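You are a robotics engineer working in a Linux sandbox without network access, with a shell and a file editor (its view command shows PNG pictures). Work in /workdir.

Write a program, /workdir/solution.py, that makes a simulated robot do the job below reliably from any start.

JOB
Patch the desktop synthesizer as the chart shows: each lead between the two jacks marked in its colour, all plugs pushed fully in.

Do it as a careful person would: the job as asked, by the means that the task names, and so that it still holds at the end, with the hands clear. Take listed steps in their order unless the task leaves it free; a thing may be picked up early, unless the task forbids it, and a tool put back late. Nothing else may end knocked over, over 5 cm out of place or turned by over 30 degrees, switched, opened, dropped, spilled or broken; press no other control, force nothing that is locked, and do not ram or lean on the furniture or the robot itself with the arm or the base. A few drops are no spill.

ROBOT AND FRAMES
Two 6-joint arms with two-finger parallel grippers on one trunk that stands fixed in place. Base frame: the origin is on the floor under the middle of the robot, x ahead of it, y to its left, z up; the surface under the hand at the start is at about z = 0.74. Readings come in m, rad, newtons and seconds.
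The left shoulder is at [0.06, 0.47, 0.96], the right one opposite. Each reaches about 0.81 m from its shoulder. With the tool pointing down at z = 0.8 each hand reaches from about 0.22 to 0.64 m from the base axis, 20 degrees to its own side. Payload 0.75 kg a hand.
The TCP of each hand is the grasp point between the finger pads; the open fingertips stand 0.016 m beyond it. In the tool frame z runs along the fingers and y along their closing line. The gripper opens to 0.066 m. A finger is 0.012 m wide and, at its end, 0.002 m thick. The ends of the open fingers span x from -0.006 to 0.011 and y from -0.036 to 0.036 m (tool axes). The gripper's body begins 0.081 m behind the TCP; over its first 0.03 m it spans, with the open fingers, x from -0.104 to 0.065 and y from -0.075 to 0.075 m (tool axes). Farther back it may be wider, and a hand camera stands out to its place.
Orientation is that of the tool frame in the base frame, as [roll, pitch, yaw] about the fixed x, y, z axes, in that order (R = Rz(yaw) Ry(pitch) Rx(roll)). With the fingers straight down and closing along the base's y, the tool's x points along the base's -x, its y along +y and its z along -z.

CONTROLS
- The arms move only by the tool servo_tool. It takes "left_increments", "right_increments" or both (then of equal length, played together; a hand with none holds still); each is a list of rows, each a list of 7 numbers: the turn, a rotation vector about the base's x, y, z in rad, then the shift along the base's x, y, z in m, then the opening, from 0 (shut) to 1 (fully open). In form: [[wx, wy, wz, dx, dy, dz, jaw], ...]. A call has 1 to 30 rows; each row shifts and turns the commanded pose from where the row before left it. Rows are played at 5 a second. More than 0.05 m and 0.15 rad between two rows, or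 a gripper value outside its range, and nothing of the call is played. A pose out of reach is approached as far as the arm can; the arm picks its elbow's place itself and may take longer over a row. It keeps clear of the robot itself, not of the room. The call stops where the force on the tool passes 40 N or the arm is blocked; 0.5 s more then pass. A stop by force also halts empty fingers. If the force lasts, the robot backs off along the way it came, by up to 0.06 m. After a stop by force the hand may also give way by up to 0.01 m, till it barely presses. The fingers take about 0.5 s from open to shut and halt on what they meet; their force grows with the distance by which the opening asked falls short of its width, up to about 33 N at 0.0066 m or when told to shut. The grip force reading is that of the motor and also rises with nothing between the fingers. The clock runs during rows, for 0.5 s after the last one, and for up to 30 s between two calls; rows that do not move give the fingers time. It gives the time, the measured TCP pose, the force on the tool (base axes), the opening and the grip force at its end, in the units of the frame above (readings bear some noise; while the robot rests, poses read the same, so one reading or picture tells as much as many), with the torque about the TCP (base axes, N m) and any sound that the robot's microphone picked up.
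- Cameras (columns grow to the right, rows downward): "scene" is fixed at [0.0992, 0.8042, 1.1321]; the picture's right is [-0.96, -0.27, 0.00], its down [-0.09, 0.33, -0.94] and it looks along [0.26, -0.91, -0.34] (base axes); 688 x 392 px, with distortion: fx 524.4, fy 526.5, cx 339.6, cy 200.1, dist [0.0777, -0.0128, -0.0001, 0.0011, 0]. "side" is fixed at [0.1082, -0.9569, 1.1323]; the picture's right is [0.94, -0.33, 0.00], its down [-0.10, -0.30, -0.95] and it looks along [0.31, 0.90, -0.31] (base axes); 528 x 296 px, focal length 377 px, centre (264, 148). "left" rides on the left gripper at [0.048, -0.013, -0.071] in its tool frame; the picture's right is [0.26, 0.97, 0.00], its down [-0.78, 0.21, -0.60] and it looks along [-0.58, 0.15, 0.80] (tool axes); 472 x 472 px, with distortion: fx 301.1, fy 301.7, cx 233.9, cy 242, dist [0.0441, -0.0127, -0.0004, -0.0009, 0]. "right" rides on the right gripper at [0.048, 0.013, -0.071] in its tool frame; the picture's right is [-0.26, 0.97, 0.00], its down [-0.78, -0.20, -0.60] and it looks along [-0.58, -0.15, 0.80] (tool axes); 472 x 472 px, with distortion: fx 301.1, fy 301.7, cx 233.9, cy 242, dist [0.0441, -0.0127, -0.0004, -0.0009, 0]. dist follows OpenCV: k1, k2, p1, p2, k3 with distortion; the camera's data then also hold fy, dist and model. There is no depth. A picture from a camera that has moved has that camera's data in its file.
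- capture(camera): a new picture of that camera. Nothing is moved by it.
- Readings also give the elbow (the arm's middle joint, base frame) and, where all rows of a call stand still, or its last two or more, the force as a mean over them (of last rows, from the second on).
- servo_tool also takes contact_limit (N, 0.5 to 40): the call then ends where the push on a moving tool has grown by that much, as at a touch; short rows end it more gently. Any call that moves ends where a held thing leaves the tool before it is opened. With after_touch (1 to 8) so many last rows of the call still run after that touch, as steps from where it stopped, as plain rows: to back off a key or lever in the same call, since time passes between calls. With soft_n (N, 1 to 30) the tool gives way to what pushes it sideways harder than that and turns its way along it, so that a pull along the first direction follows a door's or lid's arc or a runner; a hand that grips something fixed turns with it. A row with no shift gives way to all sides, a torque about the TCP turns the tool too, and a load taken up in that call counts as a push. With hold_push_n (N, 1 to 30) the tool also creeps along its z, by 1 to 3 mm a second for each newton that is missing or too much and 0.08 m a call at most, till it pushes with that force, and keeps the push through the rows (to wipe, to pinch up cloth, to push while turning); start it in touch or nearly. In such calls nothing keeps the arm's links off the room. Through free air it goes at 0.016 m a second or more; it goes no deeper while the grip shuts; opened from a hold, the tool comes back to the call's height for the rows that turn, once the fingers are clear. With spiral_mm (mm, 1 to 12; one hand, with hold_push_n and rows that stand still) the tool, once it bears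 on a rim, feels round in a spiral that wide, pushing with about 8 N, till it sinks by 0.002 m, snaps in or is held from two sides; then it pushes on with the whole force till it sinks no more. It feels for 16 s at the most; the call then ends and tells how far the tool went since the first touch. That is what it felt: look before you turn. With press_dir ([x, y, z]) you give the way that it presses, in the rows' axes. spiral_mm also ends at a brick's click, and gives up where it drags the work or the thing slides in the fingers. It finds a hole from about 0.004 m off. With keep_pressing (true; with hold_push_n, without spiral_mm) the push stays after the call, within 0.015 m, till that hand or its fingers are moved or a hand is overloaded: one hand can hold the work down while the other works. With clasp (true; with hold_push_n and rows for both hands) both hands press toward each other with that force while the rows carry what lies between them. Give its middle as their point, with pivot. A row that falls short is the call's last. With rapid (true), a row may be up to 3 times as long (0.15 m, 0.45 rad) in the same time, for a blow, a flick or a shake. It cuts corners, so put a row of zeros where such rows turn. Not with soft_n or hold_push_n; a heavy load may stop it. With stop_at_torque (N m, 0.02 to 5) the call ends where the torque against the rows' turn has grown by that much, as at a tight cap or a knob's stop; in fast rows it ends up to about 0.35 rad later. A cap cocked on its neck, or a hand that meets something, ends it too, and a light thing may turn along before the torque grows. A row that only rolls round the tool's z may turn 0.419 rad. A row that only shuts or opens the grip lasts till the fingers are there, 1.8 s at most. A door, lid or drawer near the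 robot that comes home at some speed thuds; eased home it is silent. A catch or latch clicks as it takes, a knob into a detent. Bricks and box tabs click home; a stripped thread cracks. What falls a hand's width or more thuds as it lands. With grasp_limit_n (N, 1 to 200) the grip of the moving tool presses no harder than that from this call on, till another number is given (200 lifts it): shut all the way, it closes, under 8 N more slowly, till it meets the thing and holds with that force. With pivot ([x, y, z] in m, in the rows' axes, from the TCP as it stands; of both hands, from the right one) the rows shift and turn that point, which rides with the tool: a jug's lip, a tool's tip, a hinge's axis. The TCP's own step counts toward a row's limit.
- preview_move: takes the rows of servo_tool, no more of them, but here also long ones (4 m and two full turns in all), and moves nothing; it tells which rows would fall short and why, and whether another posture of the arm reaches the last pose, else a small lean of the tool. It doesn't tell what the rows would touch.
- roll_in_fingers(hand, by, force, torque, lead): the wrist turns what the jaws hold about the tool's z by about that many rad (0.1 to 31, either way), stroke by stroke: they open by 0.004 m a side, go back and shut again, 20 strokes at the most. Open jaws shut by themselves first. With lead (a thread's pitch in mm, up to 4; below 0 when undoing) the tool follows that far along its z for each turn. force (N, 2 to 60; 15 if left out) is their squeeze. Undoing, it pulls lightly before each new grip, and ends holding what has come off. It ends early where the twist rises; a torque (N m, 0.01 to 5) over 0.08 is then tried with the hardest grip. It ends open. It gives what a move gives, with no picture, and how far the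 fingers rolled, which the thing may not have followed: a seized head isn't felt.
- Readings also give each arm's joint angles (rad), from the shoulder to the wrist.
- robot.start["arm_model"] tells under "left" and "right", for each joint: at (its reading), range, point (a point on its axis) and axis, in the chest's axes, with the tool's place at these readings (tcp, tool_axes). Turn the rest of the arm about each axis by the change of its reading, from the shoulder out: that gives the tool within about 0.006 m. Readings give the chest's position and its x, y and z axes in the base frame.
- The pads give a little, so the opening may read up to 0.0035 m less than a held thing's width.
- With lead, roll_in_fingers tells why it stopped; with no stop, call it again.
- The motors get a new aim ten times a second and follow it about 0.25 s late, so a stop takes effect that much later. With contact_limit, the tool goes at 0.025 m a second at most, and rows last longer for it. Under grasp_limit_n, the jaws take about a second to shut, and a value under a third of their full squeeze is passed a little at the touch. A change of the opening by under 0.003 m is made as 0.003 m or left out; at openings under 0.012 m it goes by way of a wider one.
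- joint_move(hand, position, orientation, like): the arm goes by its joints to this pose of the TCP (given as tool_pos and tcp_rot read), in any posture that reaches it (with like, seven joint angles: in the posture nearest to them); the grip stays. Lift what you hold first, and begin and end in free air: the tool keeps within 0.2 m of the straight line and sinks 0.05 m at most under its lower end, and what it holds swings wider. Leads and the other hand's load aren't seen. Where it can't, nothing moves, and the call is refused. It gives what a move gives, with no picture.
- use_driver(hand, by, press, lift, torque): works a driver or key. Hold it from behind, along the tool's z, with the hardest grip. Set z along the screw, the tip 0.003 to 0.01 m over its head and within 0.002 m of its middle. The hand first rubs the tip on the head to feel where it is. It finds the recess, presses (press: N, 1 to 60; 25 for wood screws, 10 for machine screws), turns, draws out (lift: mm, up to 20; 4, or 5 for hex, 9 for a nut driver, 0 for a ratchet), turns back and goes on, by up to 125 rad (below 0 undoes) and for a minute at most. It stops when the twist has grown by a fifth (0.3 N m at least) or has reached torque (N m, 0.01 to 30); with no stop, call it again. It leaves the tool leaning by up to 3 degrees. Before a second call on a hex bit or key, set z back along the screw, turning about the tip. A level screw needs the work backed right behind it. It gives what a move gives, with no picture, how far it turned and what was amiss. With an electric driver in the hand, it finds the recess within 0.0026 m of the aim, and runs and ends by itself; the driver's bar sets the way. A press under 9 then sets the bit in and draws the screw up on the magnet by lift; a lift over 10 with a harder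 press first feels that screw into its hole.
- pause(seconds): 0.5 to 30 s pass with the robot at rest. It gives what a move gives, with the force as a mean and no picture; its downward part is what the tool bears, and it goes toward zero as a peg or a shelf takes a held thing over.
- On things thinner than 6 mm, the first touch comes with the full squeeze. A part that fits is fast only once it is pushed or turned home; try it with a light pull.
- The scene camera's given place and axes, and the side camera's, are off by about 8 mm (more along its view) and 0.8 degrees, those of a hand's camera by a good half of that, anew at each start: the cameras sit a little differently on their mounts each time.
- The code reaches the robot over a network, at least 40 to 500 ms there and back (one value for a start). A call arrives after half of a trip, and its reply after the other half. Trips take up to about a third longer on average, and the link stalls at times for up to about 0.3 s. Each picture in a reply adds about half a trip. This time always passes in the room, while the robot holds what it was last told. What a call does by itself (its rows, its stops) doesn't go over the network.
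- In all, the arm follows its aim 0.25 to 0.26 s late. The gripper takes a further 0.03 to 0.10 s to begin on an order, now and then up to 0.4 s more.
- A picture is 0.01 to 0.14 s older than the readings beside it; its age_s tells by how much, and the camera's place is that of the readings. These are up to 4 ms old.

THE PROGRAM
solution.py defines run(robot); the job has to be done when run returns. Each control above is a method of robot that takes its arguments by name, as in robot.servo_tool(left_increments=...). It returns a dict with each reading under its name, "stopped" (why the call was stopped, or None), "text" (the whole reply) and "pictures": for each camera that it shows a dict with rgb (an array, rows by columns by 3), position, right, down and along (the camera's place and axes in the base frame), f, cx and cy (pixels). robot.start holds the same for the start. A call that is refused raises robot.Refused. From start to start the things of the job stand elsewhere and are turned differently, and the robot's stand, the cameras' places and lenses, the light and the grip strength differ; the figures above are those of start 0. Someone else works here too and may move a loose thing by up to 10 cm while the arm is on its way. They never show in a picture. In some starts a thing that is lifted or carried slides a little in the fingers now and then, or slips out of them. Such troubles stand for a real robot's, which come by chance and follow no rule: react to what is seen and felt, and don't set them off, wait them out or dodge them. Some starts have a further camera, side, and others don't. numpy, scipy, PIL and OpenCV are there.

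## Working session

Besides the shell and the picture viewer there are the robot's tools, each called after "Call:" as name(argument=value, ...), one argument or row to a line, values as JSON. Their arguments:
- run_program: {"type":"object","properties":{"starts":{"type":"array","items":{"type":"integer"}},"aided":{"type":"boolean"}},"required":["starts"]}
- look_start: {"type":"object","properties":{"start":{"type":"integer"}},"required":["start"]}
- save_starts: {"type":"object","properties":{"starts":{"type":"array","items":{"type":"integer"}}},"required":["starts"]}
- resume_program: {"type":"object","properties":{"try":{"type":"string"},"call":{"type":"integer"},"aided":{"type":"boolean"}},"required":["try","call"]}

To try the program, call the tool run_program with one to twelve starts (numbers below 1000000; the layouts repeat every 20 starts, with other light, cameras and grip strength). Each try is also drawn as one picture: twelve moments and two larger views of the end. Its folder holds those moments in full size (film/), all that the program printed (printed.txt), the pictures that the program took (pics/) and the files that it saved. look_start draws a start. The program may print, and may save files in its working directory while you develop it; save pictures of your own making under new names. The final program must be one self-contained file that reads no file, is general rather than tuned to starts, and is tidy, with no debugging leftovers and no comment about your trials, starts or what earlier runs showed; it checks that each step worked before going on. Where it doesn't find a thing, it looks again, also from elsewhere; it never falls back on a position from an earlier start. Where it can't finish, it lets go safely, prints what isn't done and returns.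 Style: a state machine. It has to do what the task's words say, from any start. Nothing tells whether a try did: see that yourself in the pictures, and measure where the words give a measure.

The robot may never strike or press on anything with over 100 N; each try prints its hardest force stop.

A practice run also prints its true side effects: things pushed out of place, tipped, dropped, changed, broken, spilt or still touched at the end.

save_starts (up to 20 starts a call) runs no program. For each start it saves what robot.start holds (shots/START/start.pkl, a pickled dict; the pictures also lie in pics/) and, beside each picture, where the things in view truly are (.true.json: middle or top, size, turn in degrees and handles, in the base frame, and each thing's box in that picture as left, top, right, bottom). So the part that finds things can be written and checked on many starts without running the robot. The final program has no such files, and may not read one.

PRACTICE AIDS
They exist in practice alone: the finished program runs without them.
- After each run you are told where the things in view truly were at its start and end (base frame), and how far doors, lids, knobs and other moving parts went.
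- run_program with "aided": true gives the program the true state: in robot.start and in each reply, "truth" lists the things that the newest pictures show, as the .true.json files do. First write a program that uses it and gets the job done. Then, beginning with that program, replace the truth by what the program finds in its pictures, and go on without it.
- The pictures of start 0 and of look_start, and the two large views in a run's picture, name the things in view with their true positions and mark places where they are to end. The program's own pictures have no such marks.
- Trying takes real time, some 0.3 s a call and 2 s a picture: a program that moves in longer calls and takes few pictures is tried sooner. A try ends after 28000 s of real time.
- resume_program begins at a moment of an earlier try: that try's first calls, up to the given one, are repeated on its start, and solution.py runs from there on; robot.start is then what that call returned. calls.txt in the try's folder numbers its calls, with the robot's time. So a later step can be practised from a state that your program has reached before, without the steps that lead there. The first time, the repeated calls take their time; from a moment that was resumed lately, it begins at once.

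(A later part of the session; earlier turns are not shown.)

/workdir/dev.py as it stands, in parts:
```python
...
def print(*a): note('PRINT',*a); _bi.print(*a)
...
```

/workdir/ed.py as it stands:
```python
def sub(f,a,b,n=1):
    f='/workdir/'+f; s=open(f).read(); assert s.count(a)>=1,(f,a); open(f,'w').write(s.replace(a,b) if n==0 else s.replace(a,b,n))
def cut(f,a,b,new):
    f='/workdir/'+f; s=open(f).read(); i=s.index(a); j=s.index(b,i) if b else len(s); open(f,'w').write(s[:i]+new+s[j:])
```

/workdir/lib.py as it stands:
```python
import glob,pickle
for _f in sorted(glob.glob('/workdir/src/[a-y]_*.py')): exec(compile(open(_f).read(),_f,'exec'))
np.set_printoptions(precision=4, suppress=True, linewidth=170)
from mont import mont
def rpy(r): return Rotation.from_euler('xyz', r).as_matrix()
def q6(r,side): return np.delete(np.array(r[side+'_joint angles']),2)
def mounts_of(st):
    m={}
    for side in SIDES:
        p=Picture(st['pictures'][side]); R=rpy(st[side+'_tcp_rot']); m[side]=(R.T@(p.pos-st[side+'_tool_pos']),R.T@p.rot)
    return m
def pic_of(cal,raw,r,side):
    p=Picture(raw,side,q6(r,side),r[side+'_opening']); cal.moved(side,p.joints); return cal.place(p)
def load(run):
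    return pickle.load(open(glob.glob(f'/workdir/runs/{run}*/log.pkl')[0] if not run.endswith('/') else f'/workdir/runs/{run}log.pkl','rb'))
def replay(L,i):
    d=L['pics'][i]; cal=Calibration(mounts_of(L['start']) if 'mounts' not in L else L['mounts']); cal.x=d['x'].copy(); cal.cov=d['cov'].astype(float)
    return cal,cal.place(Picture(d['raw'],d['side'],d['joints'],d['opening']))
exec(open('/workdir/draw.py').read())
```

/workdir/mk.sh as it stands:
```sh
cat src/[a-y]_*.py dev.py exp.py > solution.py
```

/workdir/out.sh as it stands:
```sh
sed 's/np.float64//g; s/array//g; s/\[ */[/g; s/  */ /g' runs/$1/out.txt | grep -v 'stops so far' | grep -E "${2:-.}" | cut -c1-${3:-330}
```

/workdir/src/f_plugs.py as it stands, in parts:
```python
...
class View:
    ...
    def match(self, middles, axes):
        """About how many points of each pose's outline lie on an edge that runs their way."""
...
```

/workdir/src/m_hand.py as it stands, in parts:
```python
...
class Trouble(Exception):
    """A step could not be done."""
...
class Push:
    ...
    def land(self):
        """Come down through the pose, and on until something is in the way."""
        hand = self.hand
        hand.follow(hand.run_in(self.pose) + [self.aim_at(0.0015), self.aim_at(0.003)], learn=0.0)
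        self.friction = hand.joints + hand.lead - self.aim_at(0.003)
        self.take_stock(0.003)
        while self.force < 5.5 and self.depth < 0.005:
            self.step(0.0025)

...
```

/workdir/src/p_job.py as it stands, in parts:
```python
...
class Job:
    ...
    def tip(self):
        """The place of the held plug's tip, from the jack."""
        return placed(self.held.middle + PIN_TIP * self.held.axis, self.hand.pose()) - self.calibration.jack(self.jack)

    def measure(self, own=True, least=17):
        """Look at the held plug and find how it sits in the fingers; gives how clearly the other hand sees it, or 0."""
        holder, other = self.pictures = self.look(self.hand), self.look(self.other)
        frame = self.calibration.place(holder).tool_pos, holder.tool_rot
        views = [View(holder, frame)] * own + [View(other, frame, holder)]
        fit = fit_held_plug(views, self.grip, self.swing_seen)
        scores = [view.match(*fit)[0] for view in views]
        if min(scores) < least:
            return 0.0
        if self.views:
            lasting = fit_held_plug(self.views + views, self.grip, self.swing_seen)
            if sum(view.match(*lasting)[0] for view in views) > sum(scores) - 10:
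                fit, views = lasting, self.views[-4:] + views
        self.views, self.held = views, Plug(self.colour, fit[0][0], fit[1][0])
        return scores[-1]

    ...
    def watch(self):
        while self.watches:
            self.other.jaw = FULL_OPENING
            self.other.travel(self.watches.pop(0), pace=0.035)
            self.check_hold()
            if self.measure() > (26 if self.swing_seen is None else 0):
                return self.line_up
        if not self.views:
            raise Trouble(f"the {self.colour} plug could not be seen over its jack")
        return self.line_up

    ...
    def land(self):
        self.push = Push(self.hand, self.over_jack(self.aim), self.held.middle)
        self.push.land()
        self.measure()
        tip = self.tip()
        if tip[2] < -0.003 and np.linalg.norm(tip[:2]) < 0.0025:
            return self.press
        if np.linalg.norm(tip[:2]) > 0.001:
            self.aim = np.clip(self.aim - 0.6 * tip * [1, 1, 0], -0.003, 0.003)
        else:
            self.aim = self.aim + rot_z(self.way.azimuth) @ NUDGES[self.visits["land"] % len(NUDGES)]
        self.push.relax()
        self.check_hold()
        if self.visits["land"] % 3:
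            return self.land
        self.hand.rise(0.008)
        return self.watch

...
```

```bash
cd /workdir && sh out.sh 023_start26 . 260 | awk '/find green \(2, 1\)/{f=1} f{print} /standing/{if(f) exit}' | head -120
```

```text
[393 p120] #90 find green (2, 1) left az0.0 t612
[397 p122] lying [74, 67] [-43. 286. -38.] yaw138 dip-2 moved [0.9 -0.7 -1.5] err[6. -4. -2.] Tdip0
[397 p122] #92 pick left at0.021 sw1.57 tw0.0 for right az0.2
[399 p123] lying [69] [-43. 285. -38.] yaw138 dip-2 moved [0.6 -0. 0.3] err[6. -5. -1.] Tdip0
[400 p123] settle [0.7 -0.4 0.2]
[401 p123] settle [0.4 -0. 0. ]
[402 p123] shut left 0.0022 [-1.8 1. 3.3]
[403 p123] #93 offer 
[403 p123] meeting axis [-0.9 0.29 -0.31] 0.86 -105 [0.8 0.4 1.8 1.2 0.7 -0.6] [0.8 0.5 1.4 0.9 1. 0.1]
[404 p123] #94 take_over 
[408 p125] meas 4+0- [[59]] 1 held 88.8 [21.3 -3.1 0.2] T72/72
[411 p127] meas 4+0- [[61]] 1 held 88.9 [21. -3.1 0.3] T72/72
[412 p127] settle [2.3 -0.3 1.5]
[413 p127] settle [-0.5 0.7 -1.2]
[414 p127] shut right 0.0106 [-2.3 -3.3 1. ]
[418 p129] meas 0-5+ [[41]] 1 held 47.7 [-6.2 1.4 0.1] T73/71
[420 p129] #95 carry 
[421 p129] #96 watch az0.2
[424 p131] meas 1+2+ [[40, 18]] 2 tip [-3.3 -5.5 19.1] tilt [-1.3 -1.4] held 48.6 [-4.7 0.8 0.2] T3/2
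[424 p131] #97 line_up az0.2
[425 p131] settle [3. 2.1 2.9]
[426 p131] settle [-0.7 -0.7 -0.2]
[428 p133] meas 1+1+ [[35, 8]] 2 tip [-1.1 -0.9 2.4] tilt [-0.2 -0.2] held 48.6 [-4.7 0.8 0.2] T1/0
[428 p133] #98 watch az0.2
[431 p135] meas 1+0- [[35, 11]] 2 tip [-0.9 -0.6 2.4] tilt [-0.2 -0.2] held 48.6 [-4.7 0.8 0.2] T1/0
[434 p137] meas 1+1- [[36, 5]] 2 tip [-0.6 -0.4 2.4] tilt [-0.2 -0.2] held 48.6 [-4.7 0.8 0.2] T1/0
[437 p139] meas 1+1- [[39, 16]] 2 tip [-0.4 -0.4 2.5] tilt [-0.2 -0.1] held 48.6 [-4.7 0.8 0.2] T1/0
[437 p139] #99 line_up az0.2
[439 p139] settle [-2.4 -0.1 1.2] [1.1 -0.1 0.1]
[441 p141] meas 1+1- [[40, 17], [33, 10]] 2 tip [3.7 -0.5 1.8] tilt [0.8 0.4] held 47.8 [-5.8 -1.5 -0.3] T2/1
[441 p141] #100 land 
[449 p143] meas 2+0- [[34, 10]] 2 tip [2.7 0.3 -5.2] tilt [0.3 0.4] held 47.8 [-5.8 -1.5 -0.3] T2/1
[450 p143] push 1.8/1(2.1,-0.0) 2.9/1(3.1,-0.4) 3.7/2(3.0,-0.5) 4.1/3(3.1,-0.3) 4.6/4(3.0,-0.4) 5.6/5(3.0,-0.3)
[450 p143] #101 land 
[458 p145] meas 1+1- [[36, 12]] 2 tip [2.4 -0.5 -2.1] tilt [0.5 0.5] held 47.8 [-5.8 -1.5 -0.3] T1/1
[459 p145] push 0.9/1(2.3,0.0) 1.1/2(2.6,-0.1) 1.4/3(2.8,-0.1) 1.4/4(2.8,-0.1) 2.0/5(3.1,-0.1) 2.3/6(3.3,-0.2)
[459 p145] #102 land 
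[466 p147] meas 2+1- [[37, 12]] 2 tip [-0.3 2.5 -0. ] tilt [0.5 0.2] held 47.8 [-5.8 -1.5 -0.3] T1/1
[468 p147] push 0.1/1(2.2,1.8) 0.1/3(2.4,1.9) 0.1/4(2.6,1.9) 0.1/5(2.8,2.0) 0.1/6(2.6,2.1)
[468 p147] #103 watch az0.2
[468 p147] #104 line_up az0.2
[470 p147] settle [3. -0.6 2.6] [-0.7 0.5 -0.5]
[472 p149] meas 2+1- [[36, 14]] 2 tip [-3.8 -0.8 2.2] tilt [-0. 0.] held 47.8 [-5.8 -1.5 -0.3] T2/0
[472 p149] #105 land 
[479 p151] meas 2+1- [[38, 12]] 2 tip [-1.5 0.7 -0.2] tilt [0.3 0.2] held 47.8 [-5.8 -1.5 -0.3] T1/0
[480 p151] push 0.2/1(0.2,1.7) 0.3/2(1.0,1.9) 0.4/4(1.0,2.0) 0.4/5(1.1,1.9) 0.4/6(1.1,1.9)
[480 p151] #106 land 
[487 p153] meas 1+1- [[36, 12]] 2 tip [-0.3 -1.5 -0.2] tilt [0.4 0.1] held 47.8 [-5.8 -1.5 -0.3] T1/0
[488 p153] push 0.2/1(0.7,-0.0) 0.2/2(1.1,0.4) 0.3/4(1.2,0.3) 0.2/5(1.2,0.2) 0.1/6(1.3,0.2)
[488 p153] #107 land 
[495 p155] meas 2+1- [[37, 14]] 2 tip [-0.3 -0.5 -0.1] tilt [0.5 0.3] held 47.8 [-5.8 -1.5 -0.3] T1/1
[497 p155] push 0.2/1(1.1,-0.1) 0.2/2(1.2,-0.0) 0.2/4(1.4,0.3) 0.3/5(1.4,0.3) 0.3/6(1.2,0.3)
[497 p155] #108 watch az0.2
[497 p155] #109 line_up az0.2
[499 p155] settle [1. 0.8 3.5] [0.4 0.4 0.8]
[501 p157] meas 1+1- [[37, 15]] 2 tip [-2.1 -0.5 3.7] tilt [0.2 0.3] held 47.8 [-5.8 -1.5 -0.3] T1/0
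[501 p157] #110 land 
[508 p159] meas 2+1- [[33, 13]] 2 tip [-1.8 -1. -0.4] tilt [0.4 0. ] held 47.8 [-5.8 -1.5 -0.3] T1/0
[509 p159] push 0.1/1(0.2,-1.2) 0.3/2(0.9,-0.1) 0.3/4(0.9,-0.1) 0.4/5(0.9,-0.1) 0.4/6(0.8,-0.1)
[509 p159] #111 land 
[517 p161] meas 1+0- [[35, 12]] 2 tip [1.9 -0.1 -2. ] tilt [0.5 0.3] held 47.8 [-5.8 -1.5 -0.3] T1/1
[518 p161] push 0.5/1(1.7,0.0) 0.6/2(1.8,-0.0) 1.2/3(2.3,0.1) 1.5/4(2.5,0.0) 1.7/5(2.8,0.2) 2.2/6(3.1,0.1)
[518 p161] #112 land 
[525 p163] meas 2+1- [[35, 13]] 2 tip [-2. 1. 0.3] tilt [0.3 0. ] held 47.8 [-5.8 -1.5 -0.3] T1/0
[527 p163] push -0.2/1(0.2,1.1) -0.2/3(0.3,1.2) -0.1/4(0.5,1.5) -0.1/5(0.6,1.4) -0.2/6(0.7,1.4)
[527 p163] #113 watch az0.2
[527 p163] #114 line_up az0.2
[529 p163] settle [-0.1 1.3 4. ] [-0.2 -0.3 0.6]
[531 p165] meas 1+1- [[36, 17], [40, 11]] 4 tip [-1.8 -1.2 3.3] tilt [-0.2 0.3] held 47.9 [-5.8 -1.9 -0.3] T2/0
[531 p165] #115 land 
[538 p167] meas 2+1- [[36, 12]] 4 tip [-0.4 0. -0.2] tilt [0.2 -0. ] held 47.9 [-5.8 -1.9 -0.3] T1/0
[539 p167] push 0.2/1(-0.1,0.1) 0.2/2(0.2,0.4) 0.3/4(1.0,0.6) 0.3/5(1.0,0.8) 0.3/6(1.2,0.9)
[539 p167] #116 land 
[546 p169] meas 2+0- [[33, 14]] 4 tip [-1. 0.6 -0.3] tilt [0.1 -0.1] held 47.9 [-5.8 -1.9 -0.3] T2/0
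[547 p169] push -0.0/1(0.2,1.2) 0.1/3(0.4,1.2) 0.1/4(0.7,1.4) 0.1/5(0.7,1.4) 0.3/6(0.6,1.6)
[547 p169] #117 land 
[556 p171] meas 2+0- [[29, 5]] 4 tip [2.3 -0.3 -6.7] tilt [0.4 0.5] held 47.9 [-5.8 -1.9 -0.3] T2/1
[556 p171] push 0.2/1(0.2,1.7) 0.3/2(0.8,1.8) 1.6/3(2.8,0.9) 2.1/4(3.1,0.9) 3.1/5(3.3,0.9) 4.3/5(3.3,1.0) 6.8/5(3.0,0.8)
[556 p171] #118 press 
[561 p171] TEXT ['heard: snap']
[562 p171] push 8.1/6(3.1,0.7) 9.0/8(3.1,0.8) 9.7/9(3.3,1.1) 10.1/11(3.2,1.0) 14.2/11(2.6,0.6)!
[562 p171] #119 release 
[567 p173] standing (2, 1) 0.1 [52 27] T[0.461, 0.008, 0.801] 1
```

```bash
cd /workdir && sh out.sh 023_start26 . 260 | awk '/find blue \(1, 2\)/{f=1} f{print} /carry/{if(f) exit}' | head -40; python3 - <<'E'
import pickle,numpy as np
L=pickle.load(open('runs/023_start26/log.pkl','rb'))
for i in range(296,312):
    n,k,r=L['calls'][i]
    print(i+1,n,r.get('right_tool_pos'),r.get('right_ft_force'),r.get('right_opening'),r.get('stopped') and 'STOP')
E
cat show.py; cat t59.py
```

```text
[293 p93] #64 find blue (1, 2) right az0.4 t455
[297 p95] lying [60, 58] [-49. -309. -36.] yaw-130 dip0 moved [0.2 0.3 0.1] 
[297 p95] #66 pick right at-0.005 sw0.86 tw-0.12 for right az0.4
[299 p96] lying [72] [-49. -309. -36.] yaw-129 dip-0 moved [0.6 0. -0.1] 
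[300 p96] settle [-1.6 1.5 0.6]
[303 p96] settle [-3.6 1.5 2. ] [-2.4 1.7 1.9] [-1.5 1.5 2. ]
[304 p96] STOP stopped in row 1 (right hand): the force on the tool passed its limit at 40 N (the readings are from after the stop); the commanded pose is now the measured one
[304 p96] PRINT Trouble: the right hand was held back: stopped in row 1 (right hand): the force on the tool passed its limit at 40 N (the readings are from after the stop); the commanded pose is now the measured one
[304 p96] #67 recover 
[306 p96] #69 find blue (1, 2) right az0.4 t480
[310 p98] lying [67, 60] [-55. -304. -33.] yaw-134 dip3 moved [-0.2 0.3 3.4] 
[310 p98] #71 pick right at-0.005 sw0.86 tw-0.12 for right az0.4
[312 p99] lying [69] [-54. -304. -33.] yaw-133 dip3 moved [0.3 0.1 -0. ] 
[313 p99] settle [1.7 1. 0.9]
[314 p99] settle [-0.2 0.9 -0.4]
[315 p99] shut right 0.0108 [-5.4 -2.2 2.4]
[316 p99] #72 carry 
297 capture None None None None
298 servo_tool [0.4265, -0.3182, 0.7925] [-6.5, -3.0, 2.3] 0.0298 None
299 capture None None None None
300 servo_tool [0.4241, -0.3158, 0.7766] [-6.0, -2.5, 3.3] 0.0238 None
301 servo_tool [0.4221, -0.3159, 0.766] [-13.6, -5.4, 11.1] 0.0246 None
302 servo_tool [0.4233, -0.3157, 0.7659] [-9.9, -1.1, 13.2] 0.0252 None
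303 servo_tool [0.4242, -0.3159, 0.766] [-15.9, -4.2, 15.6] 0.0252 None
304 servo_tool [0.4204, -0.3114, 0.7662] [3.2, 1.9, 3.1] 0.0108 STOP
305 servo_tool [0.4209, -0.312, 0.7665] [1.1, -0.1, 0.7] 0.0224 None
306 servo_tool [0.4354, -0.3027, 0.784] [-7.0, -5.5, 1.5] 0.0224 None
307 servo_tool [0.4193, -0.3191, 0.8878] [0.6, -0.1, 3.2] 0.0656 None
308 capture None None None None
309 servo_tool [0.3662, -0.265, 0.872] [0.5, -0.2, 1.8] 0.0656 None
310 capture None None None None
311 servo_tool [0.4177, -0.3143, 0.7942] [0.4, 0.7, 1.8] 0.0296 None
312 capture None None None None
from lib import *
import sys
L=load(sys.argv[1]); I=[int(a) for a in sys.argv[4:]]
ims=[]
for i in I:
    im=np.ascontiguousarray(L['pics'][i]['raw']['rgb'][:,:,::-1]).astype(np.uint8); cv2.putText(im,f"{i} {L['pics'][i]['tag']}",(5,im.shape[0]-8),0,.7,(255,0,255),2); ims.append(im)
mont(ims,'v/a.png',int(sys.argv[2]),float(sys.argv[3]))
from lib import *
import sys
ims=[]
for a in sys.argv[1:]:
    s,I=a.split(':'); L=load(f'023_start{s}/')
    for i in map(int,I.split(',')):
        J,cal,A,B=pair_of(L,i); h=J['held']; pose=(A.tool_pos,A.tool_rot); o=(placed(h.middle,pose),pose[1]@h.axis)
        ring=cal.jack(J['jack']); print(i,'sight',unit(ring-A.pos).round(2),np.linalg.norm(ring-A.pos).round(3),((o[0]+PIN_TIP*o[1]-ring)*1000).round(1))
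        for k in (0,1):
            im=crop(A,ring+.007*UP,15,280,*((o,ring) if k else ()),gamma=.6); cv2.putText(im,f"{s}/{i}",(2,12),0,.45,(255,0,255),1); ims.append(im)
mont(ims,'v/a.png',4,1.0)
```

```bash
cd /workdir && python3 show.py 023_start26/ 3 0.9 96 97 99
```

```text
(no output)
```

View /workdir/v/a.png

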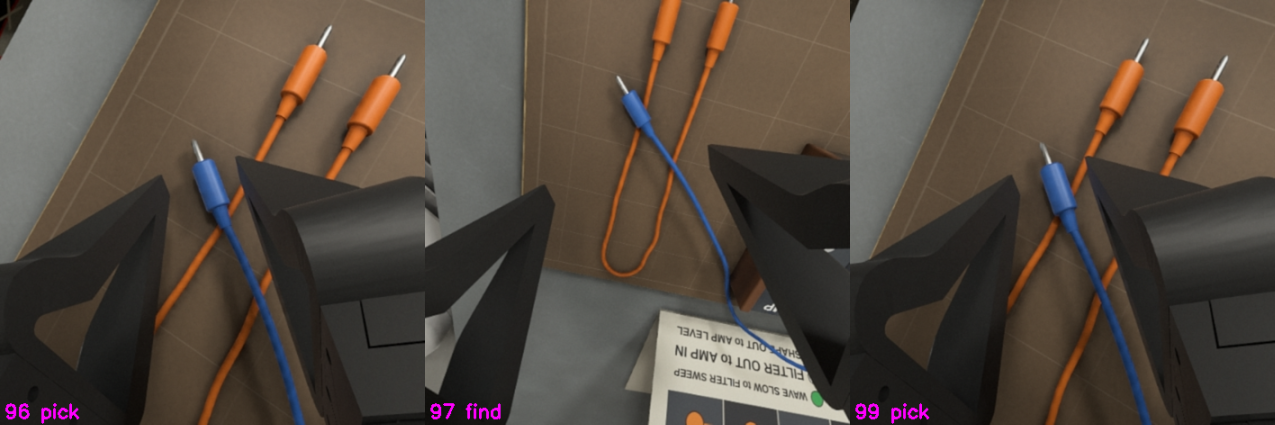

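```bash
cd /workdir && python3 - <<'E'
from ed import *
sub('src/m_hand.py',"""        while self.force < 5.5 and self.depth < 0.005:""","""        while self.force < (5.5 if self.depth < 0.0015 else 9.0) and self.depth < 0.005:""")
sub('src/p_job.py',"""        if tip[2] < -0.003 and np.linalg.norm(tip[:2]) < 0.0025:""","""        if tip[2] < -0.003 and np.linalg.norm(tip[:2]) < 0.004:""")
sub('src/p_job.py',"""            if sum(view.match(*lasting)[0] for view in views) > sum(scores) - 10:""","""            if sum(view.match(*lasting)[0] for view in views) > sum(scores) - (10 if min(scores) > 23 else 18):""")
sub('src/p_job.py',"""        if not self.views:
            raise Trouble(f"the {self.colour} plug could not be seen over its jack")""","""        if not self.views and self.swing_seen is None:
            raise Trouble(f"the {self.colour} plug could not be seen over its jack")""")
E
cat exp.py; sh mk.sh; python3 -c "import solution" ; rm -f out.txt
```

```text
(no output)
```

Call:
run_program(
  starts=[40,41,43,51,53,55,58,59,45,46,49,50],
)

```text
start 40: the program ran to its end; ended at 1008 s after 567 calls; force stops 0; side effects: none; picture: runs/024_start40/film.png
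truly, at the start (base frame, m): green patch lead middle [0.356, 0.277, 0.751]; green patch plug middle [0.225, 0.292, 0.755], turned -89.0 degrees; green patch plug middle [0.225, 0.257, 0.755], turned -89.0 degrees; red patch lead middle [0.357, 0.207, 0.751]; red patch plug middle [0.226, 0.222, 0.755], turned -89.0 degrees; red patch plug middle [0.227, 0.187, 0.755], turned -89.0 degrees; white patch lead middle [0.358, 0.137, 0.751]; white patch plug middle [0.227, 0.152, 0.755], turned -89.0 degrees; white patch plug middle [0.228, 0.117, 0.755], turned -89.0 degrees; yellow patch lead middle [0.366, -0.283, 0.751]; yellow patch plug middle [0.235, -0.268, 0.755], turned -89.0 degrees; yellow patch plug middle [0.236, -0.303, 0.755], turned -89.0 degrees; orange patch lead middle [0.368, -0.353, 0.751]; orange patch plug middle [0.237, -0.338, 0.755], turned -89.0 degrees; orange patch plug middle [0.237, -0.373, 0.755], turned -89.0 degrees; blue patch lead middle [0.369, -0.423, 0.751]
truly, at the end (base frame, m): green patch lead middle [0.426, -0.077, 0.8]; green patch plug middle [0.349, -0.047, 0.801], turned -141.0 degrees; green patch plug middle [0.349, -0.099, 0.801], turned 171.0 degrees; red patch lead middle [0.43, 0.018, 0.824]; red patch plug middle [0.347, 0.057, 0.801], turned -165.0 degrees; red patch plug middle [0.348, 0.005, 0.801], turned -116.0 degrees; white patch lead middle [0.388, -0.148, 0.811]; white patch plug middle [0.351, -0.203, 0.801], turned -153.0 degrees; white patch plug middle [0.307, -0.1, 0.801], turned -165.0 degrees; yellow patch lead middle [0.383, -0.045, 0.836]; yellow patch plug middle [0.305, 0.056, 0.801], turned -168.0 degrees; yellow patch plug middle [0.35, -0.151, 0.801], turned -78.0 degrees; orange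 patch lead middle [0.39, -0.16, 0.831]; orange patch plug middle [0.309, -0.204, 0.802], turned -85.0 degrees; orange patch plug middle [0.308, -0.152, 0.801], turned -37.0 degrees; blue patch lead middle [0.332, -0.089, 0.837]

start 41: the program ran to its end; ended at 1038 s after 613 calls; force stops 0; side effects: none; picture: runs/024_start41/film.png
truly, at the start (base frame, m): green patch lead middle [0.467, 0.326, 0.751]; green patch plug middle [0.336, 0.343, 0.755], turned -89.0 degrees; green patch plug middle [0.336, 0.308, 0.755], turned -90.0 degrees; red patch lead middle [0.468, 0.256, 0.751]; red patch plug middle [0.337, 0.273, 0.755], turned -89.0 degrees; red patch plug middle [0.337, 0.238, 0.755], turned -90.0 degrees; white patch lead middle [0.468, 0.186, 0.751]; white patch plug middle [0.337, 0.203, 0.755], turned -89.0 degrees; white patch plug middle [0.338, 0.168, 0.755], turned -90.0 degrees; yellow patch lead middle [0.472, -0.234, 0.751]; yellow patch plug middle [0.341, -0.217, 0.755], turned -89.0 degrees; yellow patch plug middle [0.341, -0.252, 0.755], turned -90.0 degrees; orange patch lead middle [0.473, -0.304, 0.751]; orange patch plug middle [0.342, -0.287, 0.755], turned -89.0 degrees; orange patch plug middle [0.342, -0.322, 0.755], turned -90.0 degrees; blue patch lead middle [0.473, -0.374, 0.751]
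truly, at the end (base frame, m): green patch lead middle [0.543, -0.027, 0.832]; green patch plug middle [0.457, 0.002, 0.801], turned 176.0 degrees; green patch plug middle [0.458, -0.05, 0.801], turned -107.0 degrees; red patch lead middle [0.534, 0.064, 0.821]; red patch plug middle [0.457, 0.054, 0.801], turned 146.0 degrees; red patch plug middle [0.456, 0.106, 0.801], turned -98.0 degrees; white patch lead middle [0.512, -0.089, 0.824]; white patch plug middle [0.416, -0.05, 0.801], turned -99.0 degrees; white patch plug middle [0.459, -0.154, 0.801], turned -6.0 degrees; yellow patch lead middle [0.461, -0.028, 0.825]; yellow patch plug middle [0.414, 0.106, 0.801], turned 173.0 degrees; yellow patch plug middle [0.458, -0.102, 0.801], turned -86.0 degrees; orange patch lead middle [0.49, -0.098, 0.842]; orange patch plug middle [0.416, -0.103, 0.801], turned -155.0 degrees; orange patch plug middle [0.417, -0.154, 0.801], turned -99.0 degrees; blue patch lead middle [0.518, 0.047, 0.84]

start 43: the program ran to its end; ended at 1070 s after 538 calls; force stops 0; side effects: none; picture: runs/024_start43/film.png
truly, at the start (base frame, m): green patch lead middle [0.411, 0.374, 0.751]; green patch plug middle [0.28, 0.391, 0.755], turned -90.0 degrees; green patch plug middle [0.28, 0.357, 0.755], turned -90.0 degrees; red patch lead middle [0.411, 0.304, 0.751]; red patch plug middle [0.28, 0.321, 0.755], turned -90.0 degrees; red patch plug middle [0.28, 0.286, 0.755], turned -90.0 degrees; white patch lead middle [0.411, 0.234, 0.751]; white patch plug middle [0.28, 0.251, 0.755], turned -90.0 degrees; white patch plug middle [0.281, 0.217, 0.755], turned -90.0 degrees; yellow patch lead middle [0.413, -0.186, 0.751]; yellow patch plug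 middle [0.282, -0.169, 0.755], turned -90.0 degrees; yellow patch plug middle [0.282, -0.203, 0.755], turned -90.0 degrees; orange patch lead middle [0.413, -0.256, 0.751]; orange patch plug middle [0.282, -0.239, 0.755], turned -90.0 degrees; orange patch plug middle [0.283, -0.273, 0.755], turned -90.0 degrees; blue patch lead middle [0.414, -0.326, 0.751]
truly, at the end (base frame, m): green patch lead middle [0.482, 0.025, 0.847]; green patch plug middle [0.399, -0.002, 0.801], turned -158.0 degrees; green patch plug middle [0.399, 0.05, 0.801], turned -85.0 degrees; red patch lead middle [0.472, 0.11, 0.811]; red patch plug middle [0.399, 0.102, 0.801], turned 156.0 degrees; red patch plug middle [0.399, 0.154, 0.801], turned -102.0 degrees; white patch lead middle [0.354, -0.057, 0.829]; white patch plug middle [0.4, -0.106, 0.801], turned -112.0 degrees; white patch plug middle [0.357, -0.002, 0.801], turned 152.0 degrees; yellow patch lead middle [0.403, 0.024, 0.825]; yellow patch plug middle [0.357, 0.154, 0.801], turned -142.0 degrees; yellow patch plug middle [0.4, -0.054, 0.801], turned -78.0 degrees; orange patch lead middle [0.434, -0.052, 0.846]; orange patch plug middle [0.358, -0.106, 0.801], turned -71.0 degrees; orange patch plug middle [0.358, -0.054, 0.801], turned 46.0 degrees; blue patch lead middle [0.46, 0.095, 0.847]

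start 51: the program ran to its end; ended at 1143 s after 604 calls; force stops 0; side effects: none; picture: runs/024_start51/film.png
truly, at the start (base frame, m): green patch lead middle [0.473, 0.219, 0.751]; green patch plug middle [0.342, 0.237, 0.755], turned -90.0 degrees; green patch plug middle [0.342, 0.203, 0.755], turned -90.0 degrees; red patch lead middle [0.472, 0.149, 0.751]; red patch plug middle [0.342, 0.167, 0.755], turned -90.0 degrees; red patch plug middle [0.342, 0.132, 0.755], turned -90.0 degrees; white patch lead middle [0.472, 0.079, 0.751]; white patch plug middle [0.341, 0.097, 0.755], turned -90.0 degrees; white patch plug middle [0.341, 0.063, 0.755], turned -90.0 degrees; yellow patch lead middle [0.469, -0.341, 0.751]; yellow patch plug middle [0.339, -0.323, 0.755], turned -90.0 degrees; yellow patch plug middle [0.339, -0.357, 0.755], turned -90.0 degrees; orange patch lead middle [0.469, -0.411, 0.751]; orange patch plug middle [0.338, -0.393, 0.755], turned -90.0 degrees; orange patch plug middle [0.338, -0.427, 0.755], turned -90.0 degrees; blue patch lead middle [0.469, -0.481, 0.751]
truly, at the end (base frame, m): green patch lead middle [0.539, -0.132, 0.853]; green patch plug middle [0.458, -0.156, 0.802], turned 98.0 degrees; green patch plug middle [0.458, -0.104, 0.801], turned -175.0 degrees; red patch lead middle [0.541, -0.034, 0.819]; red patch plug middle [0.459, 0.0, 0.801], turned -161.0 degrees; red patch plug middle [0.458, -0.052, 0.801], turned -111.0 degrees; white patch lead middle [0.502, -0.177, 0.866]; white patch plug middle [0.458, -0.26, 0.801], turned 100.0 degrees; white patch plug middle [0.416, -0.156, 0.801], turned -177.0 degrees; yellow patch lead middle [0.492, -0.1, 0.83]; yellow patch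 plug middle [0.417, 0.0, 0.801], turned -153.0 degrees; yellow patch plug middle [0.458, -0.208, 0.801], turned -84.0 degrees; orange patch lead middle [0.497, -0.225, 0.862]; orange patch plug middle [0.416, -0.26, 0.801], turned -105.0 degrees; orange patch plug middle [0.416, -0.208, 0.801], turned -19.0 degrees; blue patch lead middle [0.522, -0.062, 0.847]

start 53: the program ran to its end; ended at 1182 s after 720 calls; force stops 0; side effects: none; picture: runs/024_start53/film.png
truly, at the start (base frame, m): green patch lead middle [0.514, 0.265, 0.751]; green patch plug middle [0.384, 0.281, 0.755], turned -89.0 degrees; green patch plug middle [0.384, 0.246, 0.755], turned -89.0 degrees; red patch lead middle [0.515, 0.195, 0.751]; red patch plug middle [0.384, 0.211, 0.755], turned -89.0 degrees; red patch plug middle [0.385, 0.176, 0.755], turned -89.0 degrees; white patch lead middle [0.516, 0.125, 0.751]; white patch plug middle [0.385, 0.141, 0.755], turned -89.0 degrees; white patch plug middle [0.385, 0.106, 0.755], turned -89.0 degrees; yellow patch lead middle [0.52, -0.295, 0.751]; yellow patch plug middle [0.389, -0.279, 0.755], turned -89.0 degrees; yellow patch plug middle [0.39, -0.314, 0.755], turned -89.0 degrees; orange patch lead middle [0.521, -0.365, 0.751]; orange patch plug middle [0.39, -0.349, 0.755], turned -89.0 degrees; orange patch plug middle [0.39, -0.384, 0.755], turned -89.0 degrees; blue patch lead middle [0.522, -0.436, 0.751]
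truly, at the end (base frame, m): green patch lead middle [0.585, -0.094, 0.834]; green patch plug middle [0.506, -0.111, 0.801], turned 98.0 degrees; green patch plug middle [0.505, -0.059, 0.801], turned -179.0 degrees; red patch lead middle [0.574, -0.016, 0.835]; red patch plug middle [0.505, -0.007, 0.801], turned 75.0 degrees; red patch plug middle [0.505, 0.045, 0.801], turned -163.0 degrees; white patch lead middle [0.552, -0.135, 0.863]; white patch plug middle [0.506, -0.215, 0.801], turned 127.0 degrees; white patch plug middle [0.464, -0.111, 0.801], turned -175.0 degrees; yellow patch lead middle [0.508, -0.098, 0.825]; yellow patch plug middle [0.463, 0.045, 0.801], turned -143.0 degrees; yellow patch plug middle [0.506, -0.163, 0.801], turned -105.0 degrees; orange patch lead middle [0.545, -0.18, 0.864]; orange patch plug middle [0.464, -0.215, 0.801], turned -85.0 degrees; orange patch plug middle [0.464, -0.163, 0.801], turned -13.0 degrees; blue patch lead middle [0.48, -0.124, 0.831]

start 55: the program ran to its end; ended at 972 s after 569 calls; force stops 0; side effects: none; picture: runs/024_start55/film.png
truly, at the start (base frame, m): green patch lead middle [0.474, 0.379, 0.751]; green patch plug middle [0.343, 0.397, 0.755], turned -90.0 degrees; green patch plug middle [0.343, 0.362, 0.755], turned -90.0 degrees; red patch lead middle [0.474, 0.309, 0.751]; red patch plug middle [0.343, 0.327, 0.755], turned -90.0 degrees; red patch plug middle [0.343, 0.292, 0.755], turned -90.0 degrees; white patch lead middle [0.474, 0.239, 0.751]; white patch plug middle [0.343, 0.257, 0.755], turned -90.0 degrees; white patch plug middle [0.343, 0.222, 0.755], turned -90.0 degrees; yellow patch lead middle [0.473, -0.181, 0.751]; yellow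 patch plug middle [0.343, -0.163, 0.755], turned -90.0 degrees; yellow patch plug middle [0.343, -0.198, 0.755], turned -90.0 degrees; orange patch lead middle [0.473, -0.251, 0.751]; orange patch plug middle [0.342, -0.233, 0.755], turned -90.0 degrees; orange patch plug middle [0.342, -0.268, 0.755], turned -90.0 degrees; blue patch lead middle [0.473, -0.321, 0.751]
truly, at the end (base frame, m): green patch lead middle [0.544, 0.025, 0.83]; green patch plug middle [0.461, 0.003, 0.801], turned -162.0 degrees; green patch plug middle [0.461, 0.055, 0.801], turned -98.0 degrees; red patch lead middle [0.539, 0.113, 0.827]; red patch plug middle [0.461, 0.107, 0.801], turned 162.0 degrees; red patch plug middle [0.461, 0.159, 0.801], turned -102.0 degrees; white patch lead middle [0.481, -0.039, 0.835]; white patch plug middle [0.461, -0.101, 0.801], turned -127.0 degrees; white patch plug middle [0.419, 0.003, 0.801], turned 105.0 degrees; yellow patch lead middle [0.5, 0.054, 0.858]; yellow patch plug middle [0.419, 0.159, 0.801], turned -128.0 degrees; yellow patch plug middle [0.461, -0.048, 0.801], turned -91.0 degrees; orange patch lead middle [0.502, -0.064, 0.846]; orange patch plug middle [0.419, -0.101, 0.801], turned -90.0 degrees; orange patch plug middle [0.419, -0.049, 0.801], turned -24.0 degrees; blue patch lead middle [0.48, 0.035, 0.819]

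start 58: the program ran to its end; ended at 1055 s after 630 calls; force stops 0; side effects: none; picture: runs/024_start58/film.png
truly, at the start (base frame, m): green patch lead middle [0.466, 0.325, 0.751]; green patch plug middle [0.335, 0.342, 0.755], turned -90.0 degrees; green patch plug middle [0.335, 0.307, 0.755], turned -90.0 degrees; red patch lead middle [0.466, 0.255, 0.751]; red patch plug middle [0.335, 0.272, 0.755], turned -90.0 degrees; red patch plug middle [0.335, 0.237, 0.755], turned -90.0 degrees; white patch lead middle [0.466, 0.185, 0.751]; white patch plug middle [0.335, 0.202, 0.755], turned -90.0 degrees; white patch plug middle [0.335, 0.167, 0.755], turned -90.0 degrees; yellow patch lead middle [0.466, -0.235, 0.751]; yellow patch plug middle [0.335, -0.218, 0.755], turned -90.0 degrees; yellow patch plug middle [0.335, -0.253, 0.755], turned -90.0 degrees; orange patch lead middle [0.466, -0.305, 0.751]; orange patch plug middle [0.335, -0.288, 0.755], turned -90.0 degrees; orange patch plug middle [0.335, -0.323, 0.755], turned -90.0 degrees; blue patch lead middle [0.466, -0.376, 0.751]
truly, at the end (base frame, m): green patch lead middle [0.538, -0.032, 0.84]; green patch plug middle [0.453, 0.001, 0.801], turned 177.0 degrees; green patch plug middle [0.454, -0.051, 0.801], turned -163.0 degrees; red patch lead middle [0.532, 0.065, 0.821]; red patch plug middle [0.453, 0.053, 0.801], turned 140.0 degrees; red patch plug middle [0.453, 0.105, 0.801], turned -94.0 degrees; white patch lead middle [0.503, -0.077, 0.859]; white patch plug middle [0.454, -0.155, 0.801], turned 151.0 degrees; white patch plug middle [0.412, -0.051, 0.801], turned -166.0 degrees; yellow patch lead middle [0.456, -0.03, 0.826]; yellow patch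 plug middle [0.411, 0.105, 0.801], turned -161.0 degrees; yellow patch plug middle [0.454, -0.103, 0.801], turned -95.0 degrees; orange patch lead middle [0.494, -0.121, 0.862]; orange patch plug middle [0.412, -0.155, 0.802], turned -82.0 degrees; orange patch plug middle [0.412, -0.103, 0.801], turned -29.0 degrees; blue patch lead middle [0.514, 0.047, 0.846]

start 59: the program ran to its end; ended at 1038 s after 617 calls; force stops 0; side effects: none; picture: runs/024_start59/film.png
truly, at the start (base frame, m): green patch lead middle [0.466, 0.325, 0.751]; green patch plug middle [0.335, 0.342, 0.755], turned -90.0 degrees; green patch plug middle [0.335, 0.307, 0.755], turned -90.0 degrees; red patch lead middle [0.466, 0.255, 0.751]; red patch plug middle [0.335, 0.272, 0.755], turned -90.0 degrees; red patch plug middle [0.335, 0.237, 0.755], turned -90.0 degrees; white patch lead middle [0.466, 0.185, 0.751]; white patch plug middle [0.335, 0.202, 0.755], turned -90.0 degrees; white patch plug middle [0.335, 0.167, 0.755], turned -90.0 degrees; yellow patch lead middle [0.466, -0.235, 0.751]; yellow patch plug middle [0.335, -0.218, 0.755], turned -90.0 degrees; yellow patch plug middle [0.335, -0.253, 0.755], turned -90.0 degrees; orange patch lead middle [0.466, -0.305, 0.751]; orange patch plug middle [0.335, -0.288, 0.755], turned -90.0 degrees; orange patch plug middle [0.335, -0.323, 0.755], turned -90.0 degrees; blue patch lead middle [0.466, -0.376, 0.751]
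truly, at the end (base frame, m): green patch lead middle [0.54, -0.023, 0.835]; green patch plug middle [0.453, 0.001, 0.801], turned -117.0 degrees; green patch plug middle [0.453, -0.051, 0.801], turned -118.0 degrees; red patch lead middle [0.529, 0.062, 0.814]; red patch plug middle [0.453, 0.053, 0.801], turned 150.0 degrees; red patch plug middle [0.453, 0.105, 0.801], turned -91.0 degrees; white patch lead middle [0.504, -0.076, 0.849]; white patch plug middle [0.453, -0.155, 0.801], turned -139.0 degrees; white patch plug middle [0.411, -0.051, 0.801], turned -107.0 degrees; yellow patch lead middle [0.484, 0.002, 0.831]; yellow patch plug middle [0.411, 0.105, 0.801], turned -156.0 degrees; yellow patch plug middle [0.453, -0.103, 0.801], turned -86.0 degrees; orange patch lead middle [0.492, -0.118, 0.857]; orange patch plug middle [0.411, -0.155, 0.801], turned -91.0 degrees; orange patch plug middle [0.411, -0.103, 0.801], turned -25.0 degrees; blue patch lead middle [0.515, 0.044, 0.847]

start 45: the program ran to its end; ended at 649 s after 366 calls; force stops 0; side effects: none; picture: runs/024_start45/film.png
truly, at the start (base frame, m): green patch lead middle [0.465, 0.318, 0.751]; green patch plug middle [0.334, 0.335, 0.755], turned -90.0 degrees; green patch plug middle [0.334, 0.3, 0.755], turned -90.0 degrees; red patch lead middle [0.465, 0.248, 0.751]; red patch plug middle [0.334, 0.265, 0.755], turned -90.0 degrees; red patch plug middle [0.335, 0.23, 0.755], turned -90.0 degrees; white patch lead middle [0.466, 0.178, 0.751]; white patch plug middle [0.335, 0.195, 0.755], turned -90.0 degrees; white patch plug middle [0.335, 0.16, 0.755], turned -90.0 degrees; yellow patch lead middle [0.468, -0.242, 0.751]; yellow patch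 plug middle [0.337, -0.225, 0.755], turned -90.0 degrees; yellow patch plug middle [0.337, -0.26, 0.755], turned -90.0 degrees; orange patch lead middle [0.468, -0.312, 0.751]; orange patch plug middle [0.337, -0.295, 0.755], turned -90.0 degrees; orange patch plug middle [0.337, -0.33, 0.755], turned -90.0 degrees; blue patch lead middle [0.468, -0.382, 0.751]
truly, at the end (base frame, m): green patch lead middle [0.511, 0.076, 0.816]; green patch plug middle [0.402, 0.223, 0.757], turned -136.0 degrees; green patch plug middle [0.454, -0.057, 0.801], turned -102.0 degrees; red patch lead middle [0.523, 0.048, 0.812]; red patch plug middle [0.454, 0.047, 0.801], turned 76.0 degrees; red patch plug middle [0.454, 0.099, 0.801], turned -150.0 degrees; white patch lead middle [0.466, 0.178, 0.751]; white patch plug middle [0.335, 0.195, 0.755], turned -90.0 degrees; white patch plug middle [0.335, 0.161, 0.755], turned -90.0 degrees; yellow patch lead middle [0.488, -0.002, 0.833]; yellow patch plug middle [0.412, 0.098, 0.801], turned -168.0 degrees; yellow patch plug middle [0.454, -0.109, 0.801], turned -86.0 degrees; orange patch lead middle [0.47, -0.312, 0.751]; orange patch plug middle [0.337, -0.295, 0.755], turned -89.0 degrees; orange patch plug middle [0.341, -0.33, 0.755], turned -92.0 degrees; blue patch lead middle [0.515, 0.038, 0.843]
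Trouble: the left hand was held back: out of reach
Trouble: the left hand was held back: out of reach
Trouble: the left hand was held back: out of reach
Trouble: the left hand was held back: out of reach
Trouble: the left hand was held back: out of reach
Not done: no green plug is in the jack of column 3, row 2.
Not done: no white plug is in the jack of column 4, row 3.
Not done: no orange plug is in the jack of column 5, row 3.
Not done: no white plug is in the jack of column 6, row 2.
Not done: no orange plug is in the jack of column 6, row 3.

start 46: the program ran to its end; ended at 1073 s after 618 calls; force stops 0; side effects: none; picture: runs/024_start46/film.png
truly, at the start (base frame, m): green patch lead middle [0.472, 0.332, 0.751]; green patch plug middle [0.341, 0.349, 0.755], turned -90.0 degrees; green patch plug middle [0.341, 0.314, 0.755], turned -90.0 degrees; red patch lead middle [0.472, 0.262, 0.751]; red patch plug middle [0.341, 0.279, 0.755], turned -90.0 degrees; red patch plug middle [0.341, 0.244, 0.755], turned -90.0 degrees; white patch lead middle [0.472, 0.192, 0.751]; white patch plug middle [0.341, 0.209, 0.755], turned -90.0 degrees; white patch plug middle [0.342, 0.174, 0.755], turned -90.0 degrees; yellow patch lead middle [0.474, -0.228, 0.751]; yellow patch plug middle [0.344, -0.211, 0.755], turned -90.0 degrees; yellow patch plug middle [0.344, -0.246, 0.755], turned -90.0 degrees; orange patch lead middle [0.475, -0.298, 0.751]; orange patch plug middle [0.344, -0.281, 0.755], turned -90.0 degrees; orange patch plug middle [0.344, -0.316, 0.755], turned -90.0 degrees; blue patch lead middle [0.475, -0.368, 0.751]
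truly, at the end (base frame, m): green patch lead middle [0.547, -0.022, 0.841]; green patch plug middle [0.461, 0.009, 0.801], turned -177.0 degrees; green patch plug middle [0.462, -0.043, 0.801], turned -115.0 degrees; red patch lead middle [0.541, 0.073, 0.829]; red patch plug middle [0.461, 0.061, 0.801], turned 153.0 degrees; red patch plug middle [0.46, 0.113, 0.801], turned -94.0 degrees; white patch lead middle [0.513, -0.077, 0.824]; white patch plug middle [0.42, -0.044, 0.801], turned -100.0 degrees; white patch plug middle [0.463, -0.147, 0.801], turned -24.0 degrees; yellow patch lead middle [0.447, -0.022, 0.819]; yellow patch plug middle [0.418, 0.112, 0.802], turned 162.0 degrees; yellow patch plug middle [0.462, -0.095, 0.801], turned -94.0 degrees; orange patch lead middle [0.503, -0.111, 0.847]; orange patch plug middle [0.421, -0.147, 0.801], turned -94.0 degrees; orange patch plug middle [0.42, -0.095, 0.801], turned -15.0 degrees; blue patch lead middle [0.521, 0.057, 0.849]

start 49: the program ran to its end; ended at 954 s after 579 calls; force stops 0; side effects: none; picture: runs/024_start49/film.png
truly, at the start (base frame, m): green patch lead middle [0.458, 0.33, 0.751]; green patch plug middle [0.328, 0.348, 0.755], turned -90.0 degrees; green patch plug middle [0.328, 0.313, 0.755], turned -90.0 degrees; red patch lead middle [0.458, 0.26, 0.751]; red patch plug middle [0.328, 0.278, 0.755], turned -90.0 degrees; red patch plug middle [0.327, 0.243, 0.755], turned -90.0 degrees; white patch lead middle [0.458, 0.19, 0.751]; white patch plug middle [0.327, 0.208, 0.755], turned -90.0 degrees; white patch plug middle [0.327, 0.173, 0.755], turned -90.0 degrees; yellow patch lead middle [0.457, -0.23, 0.751]; yellow patch plug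 middle [0.326, -0.212, 0.755], turned -90.0 degrees; yellow patch plug middle [0.326, -0.247, 0.755], turned -90.0 degrees; orange patch lead middle [0.456, -0.3, 0.751]; orange patch plug middle [0.326, -0.282, 0.755], turned -90.0 degrees; orange patch plug middle [0.326, -0.317, 0.755], turned -90.0 degrees; blue patch lead middle [0.456, -0.37, 0.751]
truly, at the end (base frame, m): green patch lead middle [0.531, -0.015, 0.847]; green patch plug middle [0.445, 0.006, 0.801], turned -102.0 degrees; green patch plug middle [0.445, -0.046, 0.801], turned -114.0 degrees; red patch lead middle [0.526, 0.069, 0.835]; red patch plug middle [0.445, 0.058, 0.801], turned 151.0 degrees; red patch plug middle [0.445, 0.11, 0.801], turned -100.0 degrees; white patch lead middle [0.491, -0.075, 0.825]; white patch plug middle [0.403, -0.046, 0.801], turned -114.0 degrees; white patch plug middle [0.445, -0.149, 0.802], turned -24.0 degrees; yellow patch lead middle [0.434, -0.018, 0.821]; yellow patch plug middle [0.403, 0.11, 0.801], turned -166.0 degrees; yellow patch plug middle [0.445, -0.098, 0.801], turned -86.0 degrees; orange patch lead middle [0.487, -0.118, 0.844]; orange patch plug middle [0.403, -0.15, 0.801], turned -93.0 degrees; orange patch plug middle [0.403, -0.098, 0.801], turned -48.0 degrees; blue patch lead middle [0.506, 0.048, 0.858]

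start 50: the program ran to its end; ended at 998 s after 555 calls; force stops 0; side effects: none; picture: runs/024_start50/film.png
truly, at the start (base frame, m): green patch lead middle [0.466, 0.275, 0.751]; green patch plug middle [0.335, 0.292, 0.755], turned -90.0 degrees; green patch plug middle [0.335, 0.257, 0.755], turned -90.0 degrees; red patch lead middle [0.466, 0.205, 0.751]; red patch plug middle [0.335, 0.222, 0.755], turned -90.0 degrees; red patch plug middle [0.335, 0.187, 0.755], turned -90.0 degrees; white patch lead middle [0.466, 0.135, 0.751]; white patch plug middle [0.335, 0.152, 0.755], turned -90.0 degrees; white patch plug middle [0.335, 0.117, 0.755], turned -90.0 degrees; yellow patch lead middle [0.466, -0.285, 0.751]; yellow patch plug middle [0.335, -0.268, 0.755], turned -90.0 degrees; yellow patch plug middle [0.335, -0.303, 0.755], turned -90.0 degrees; orange patch lead middle [0.466, -0.355, 0.751]; orange patch plug middle [0.335, -0.338, 0.755], turned -90.0 degrees; orange patch plug middle [0.335, -0.373, 0.755], turned -90.0 degrees; blue patch lead middle [0.466, -0.426, 0.751]
truly, at the end (base frame, m): green patch lead middle [0.539, -0.075, 0.832]; green patch plug middle [0.453, -0.049, 0.801], turned -135.0 degrees; green patch plug middle [0.453, -0.101, 0.801], turned -121.0 degrees; red patch lead middle [0.534, 0.012, 0.837]; red patch plug middle [0.453, 0.003, 0.801], turned 144.0 degrees; red patch plug middle [0.453, 0.055, 0.801], turned -108.0 degrees; white patch lead middle [0.503, -0.133, 0.824]; white patch plug middle [0.411, -0.101, 0.801], turned -113.0 degrees; white patch plug middle [0.453, -0.205, 0.801], turned -21.0 degrees; yellow patch lead middle [0.439, -0.081, 0.82]; yellow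 patch plug middle [0.411, 0.055, 0.801], turned -170.0 degrees; yellow patch plug middle [0.453, -0.153, 0.801], turned -103.0 degrees; orange patch lead middle [0.493, -0.164, 0.85]; orange patch plug middle [0.411, -0.205, 0.801], turned -85.0 degrees; orange patch plug middle [0.411, -0.153, 0.801], turned -28.0 degrees; blue patch lead middle [0.517, -0.01, 0.854]
```

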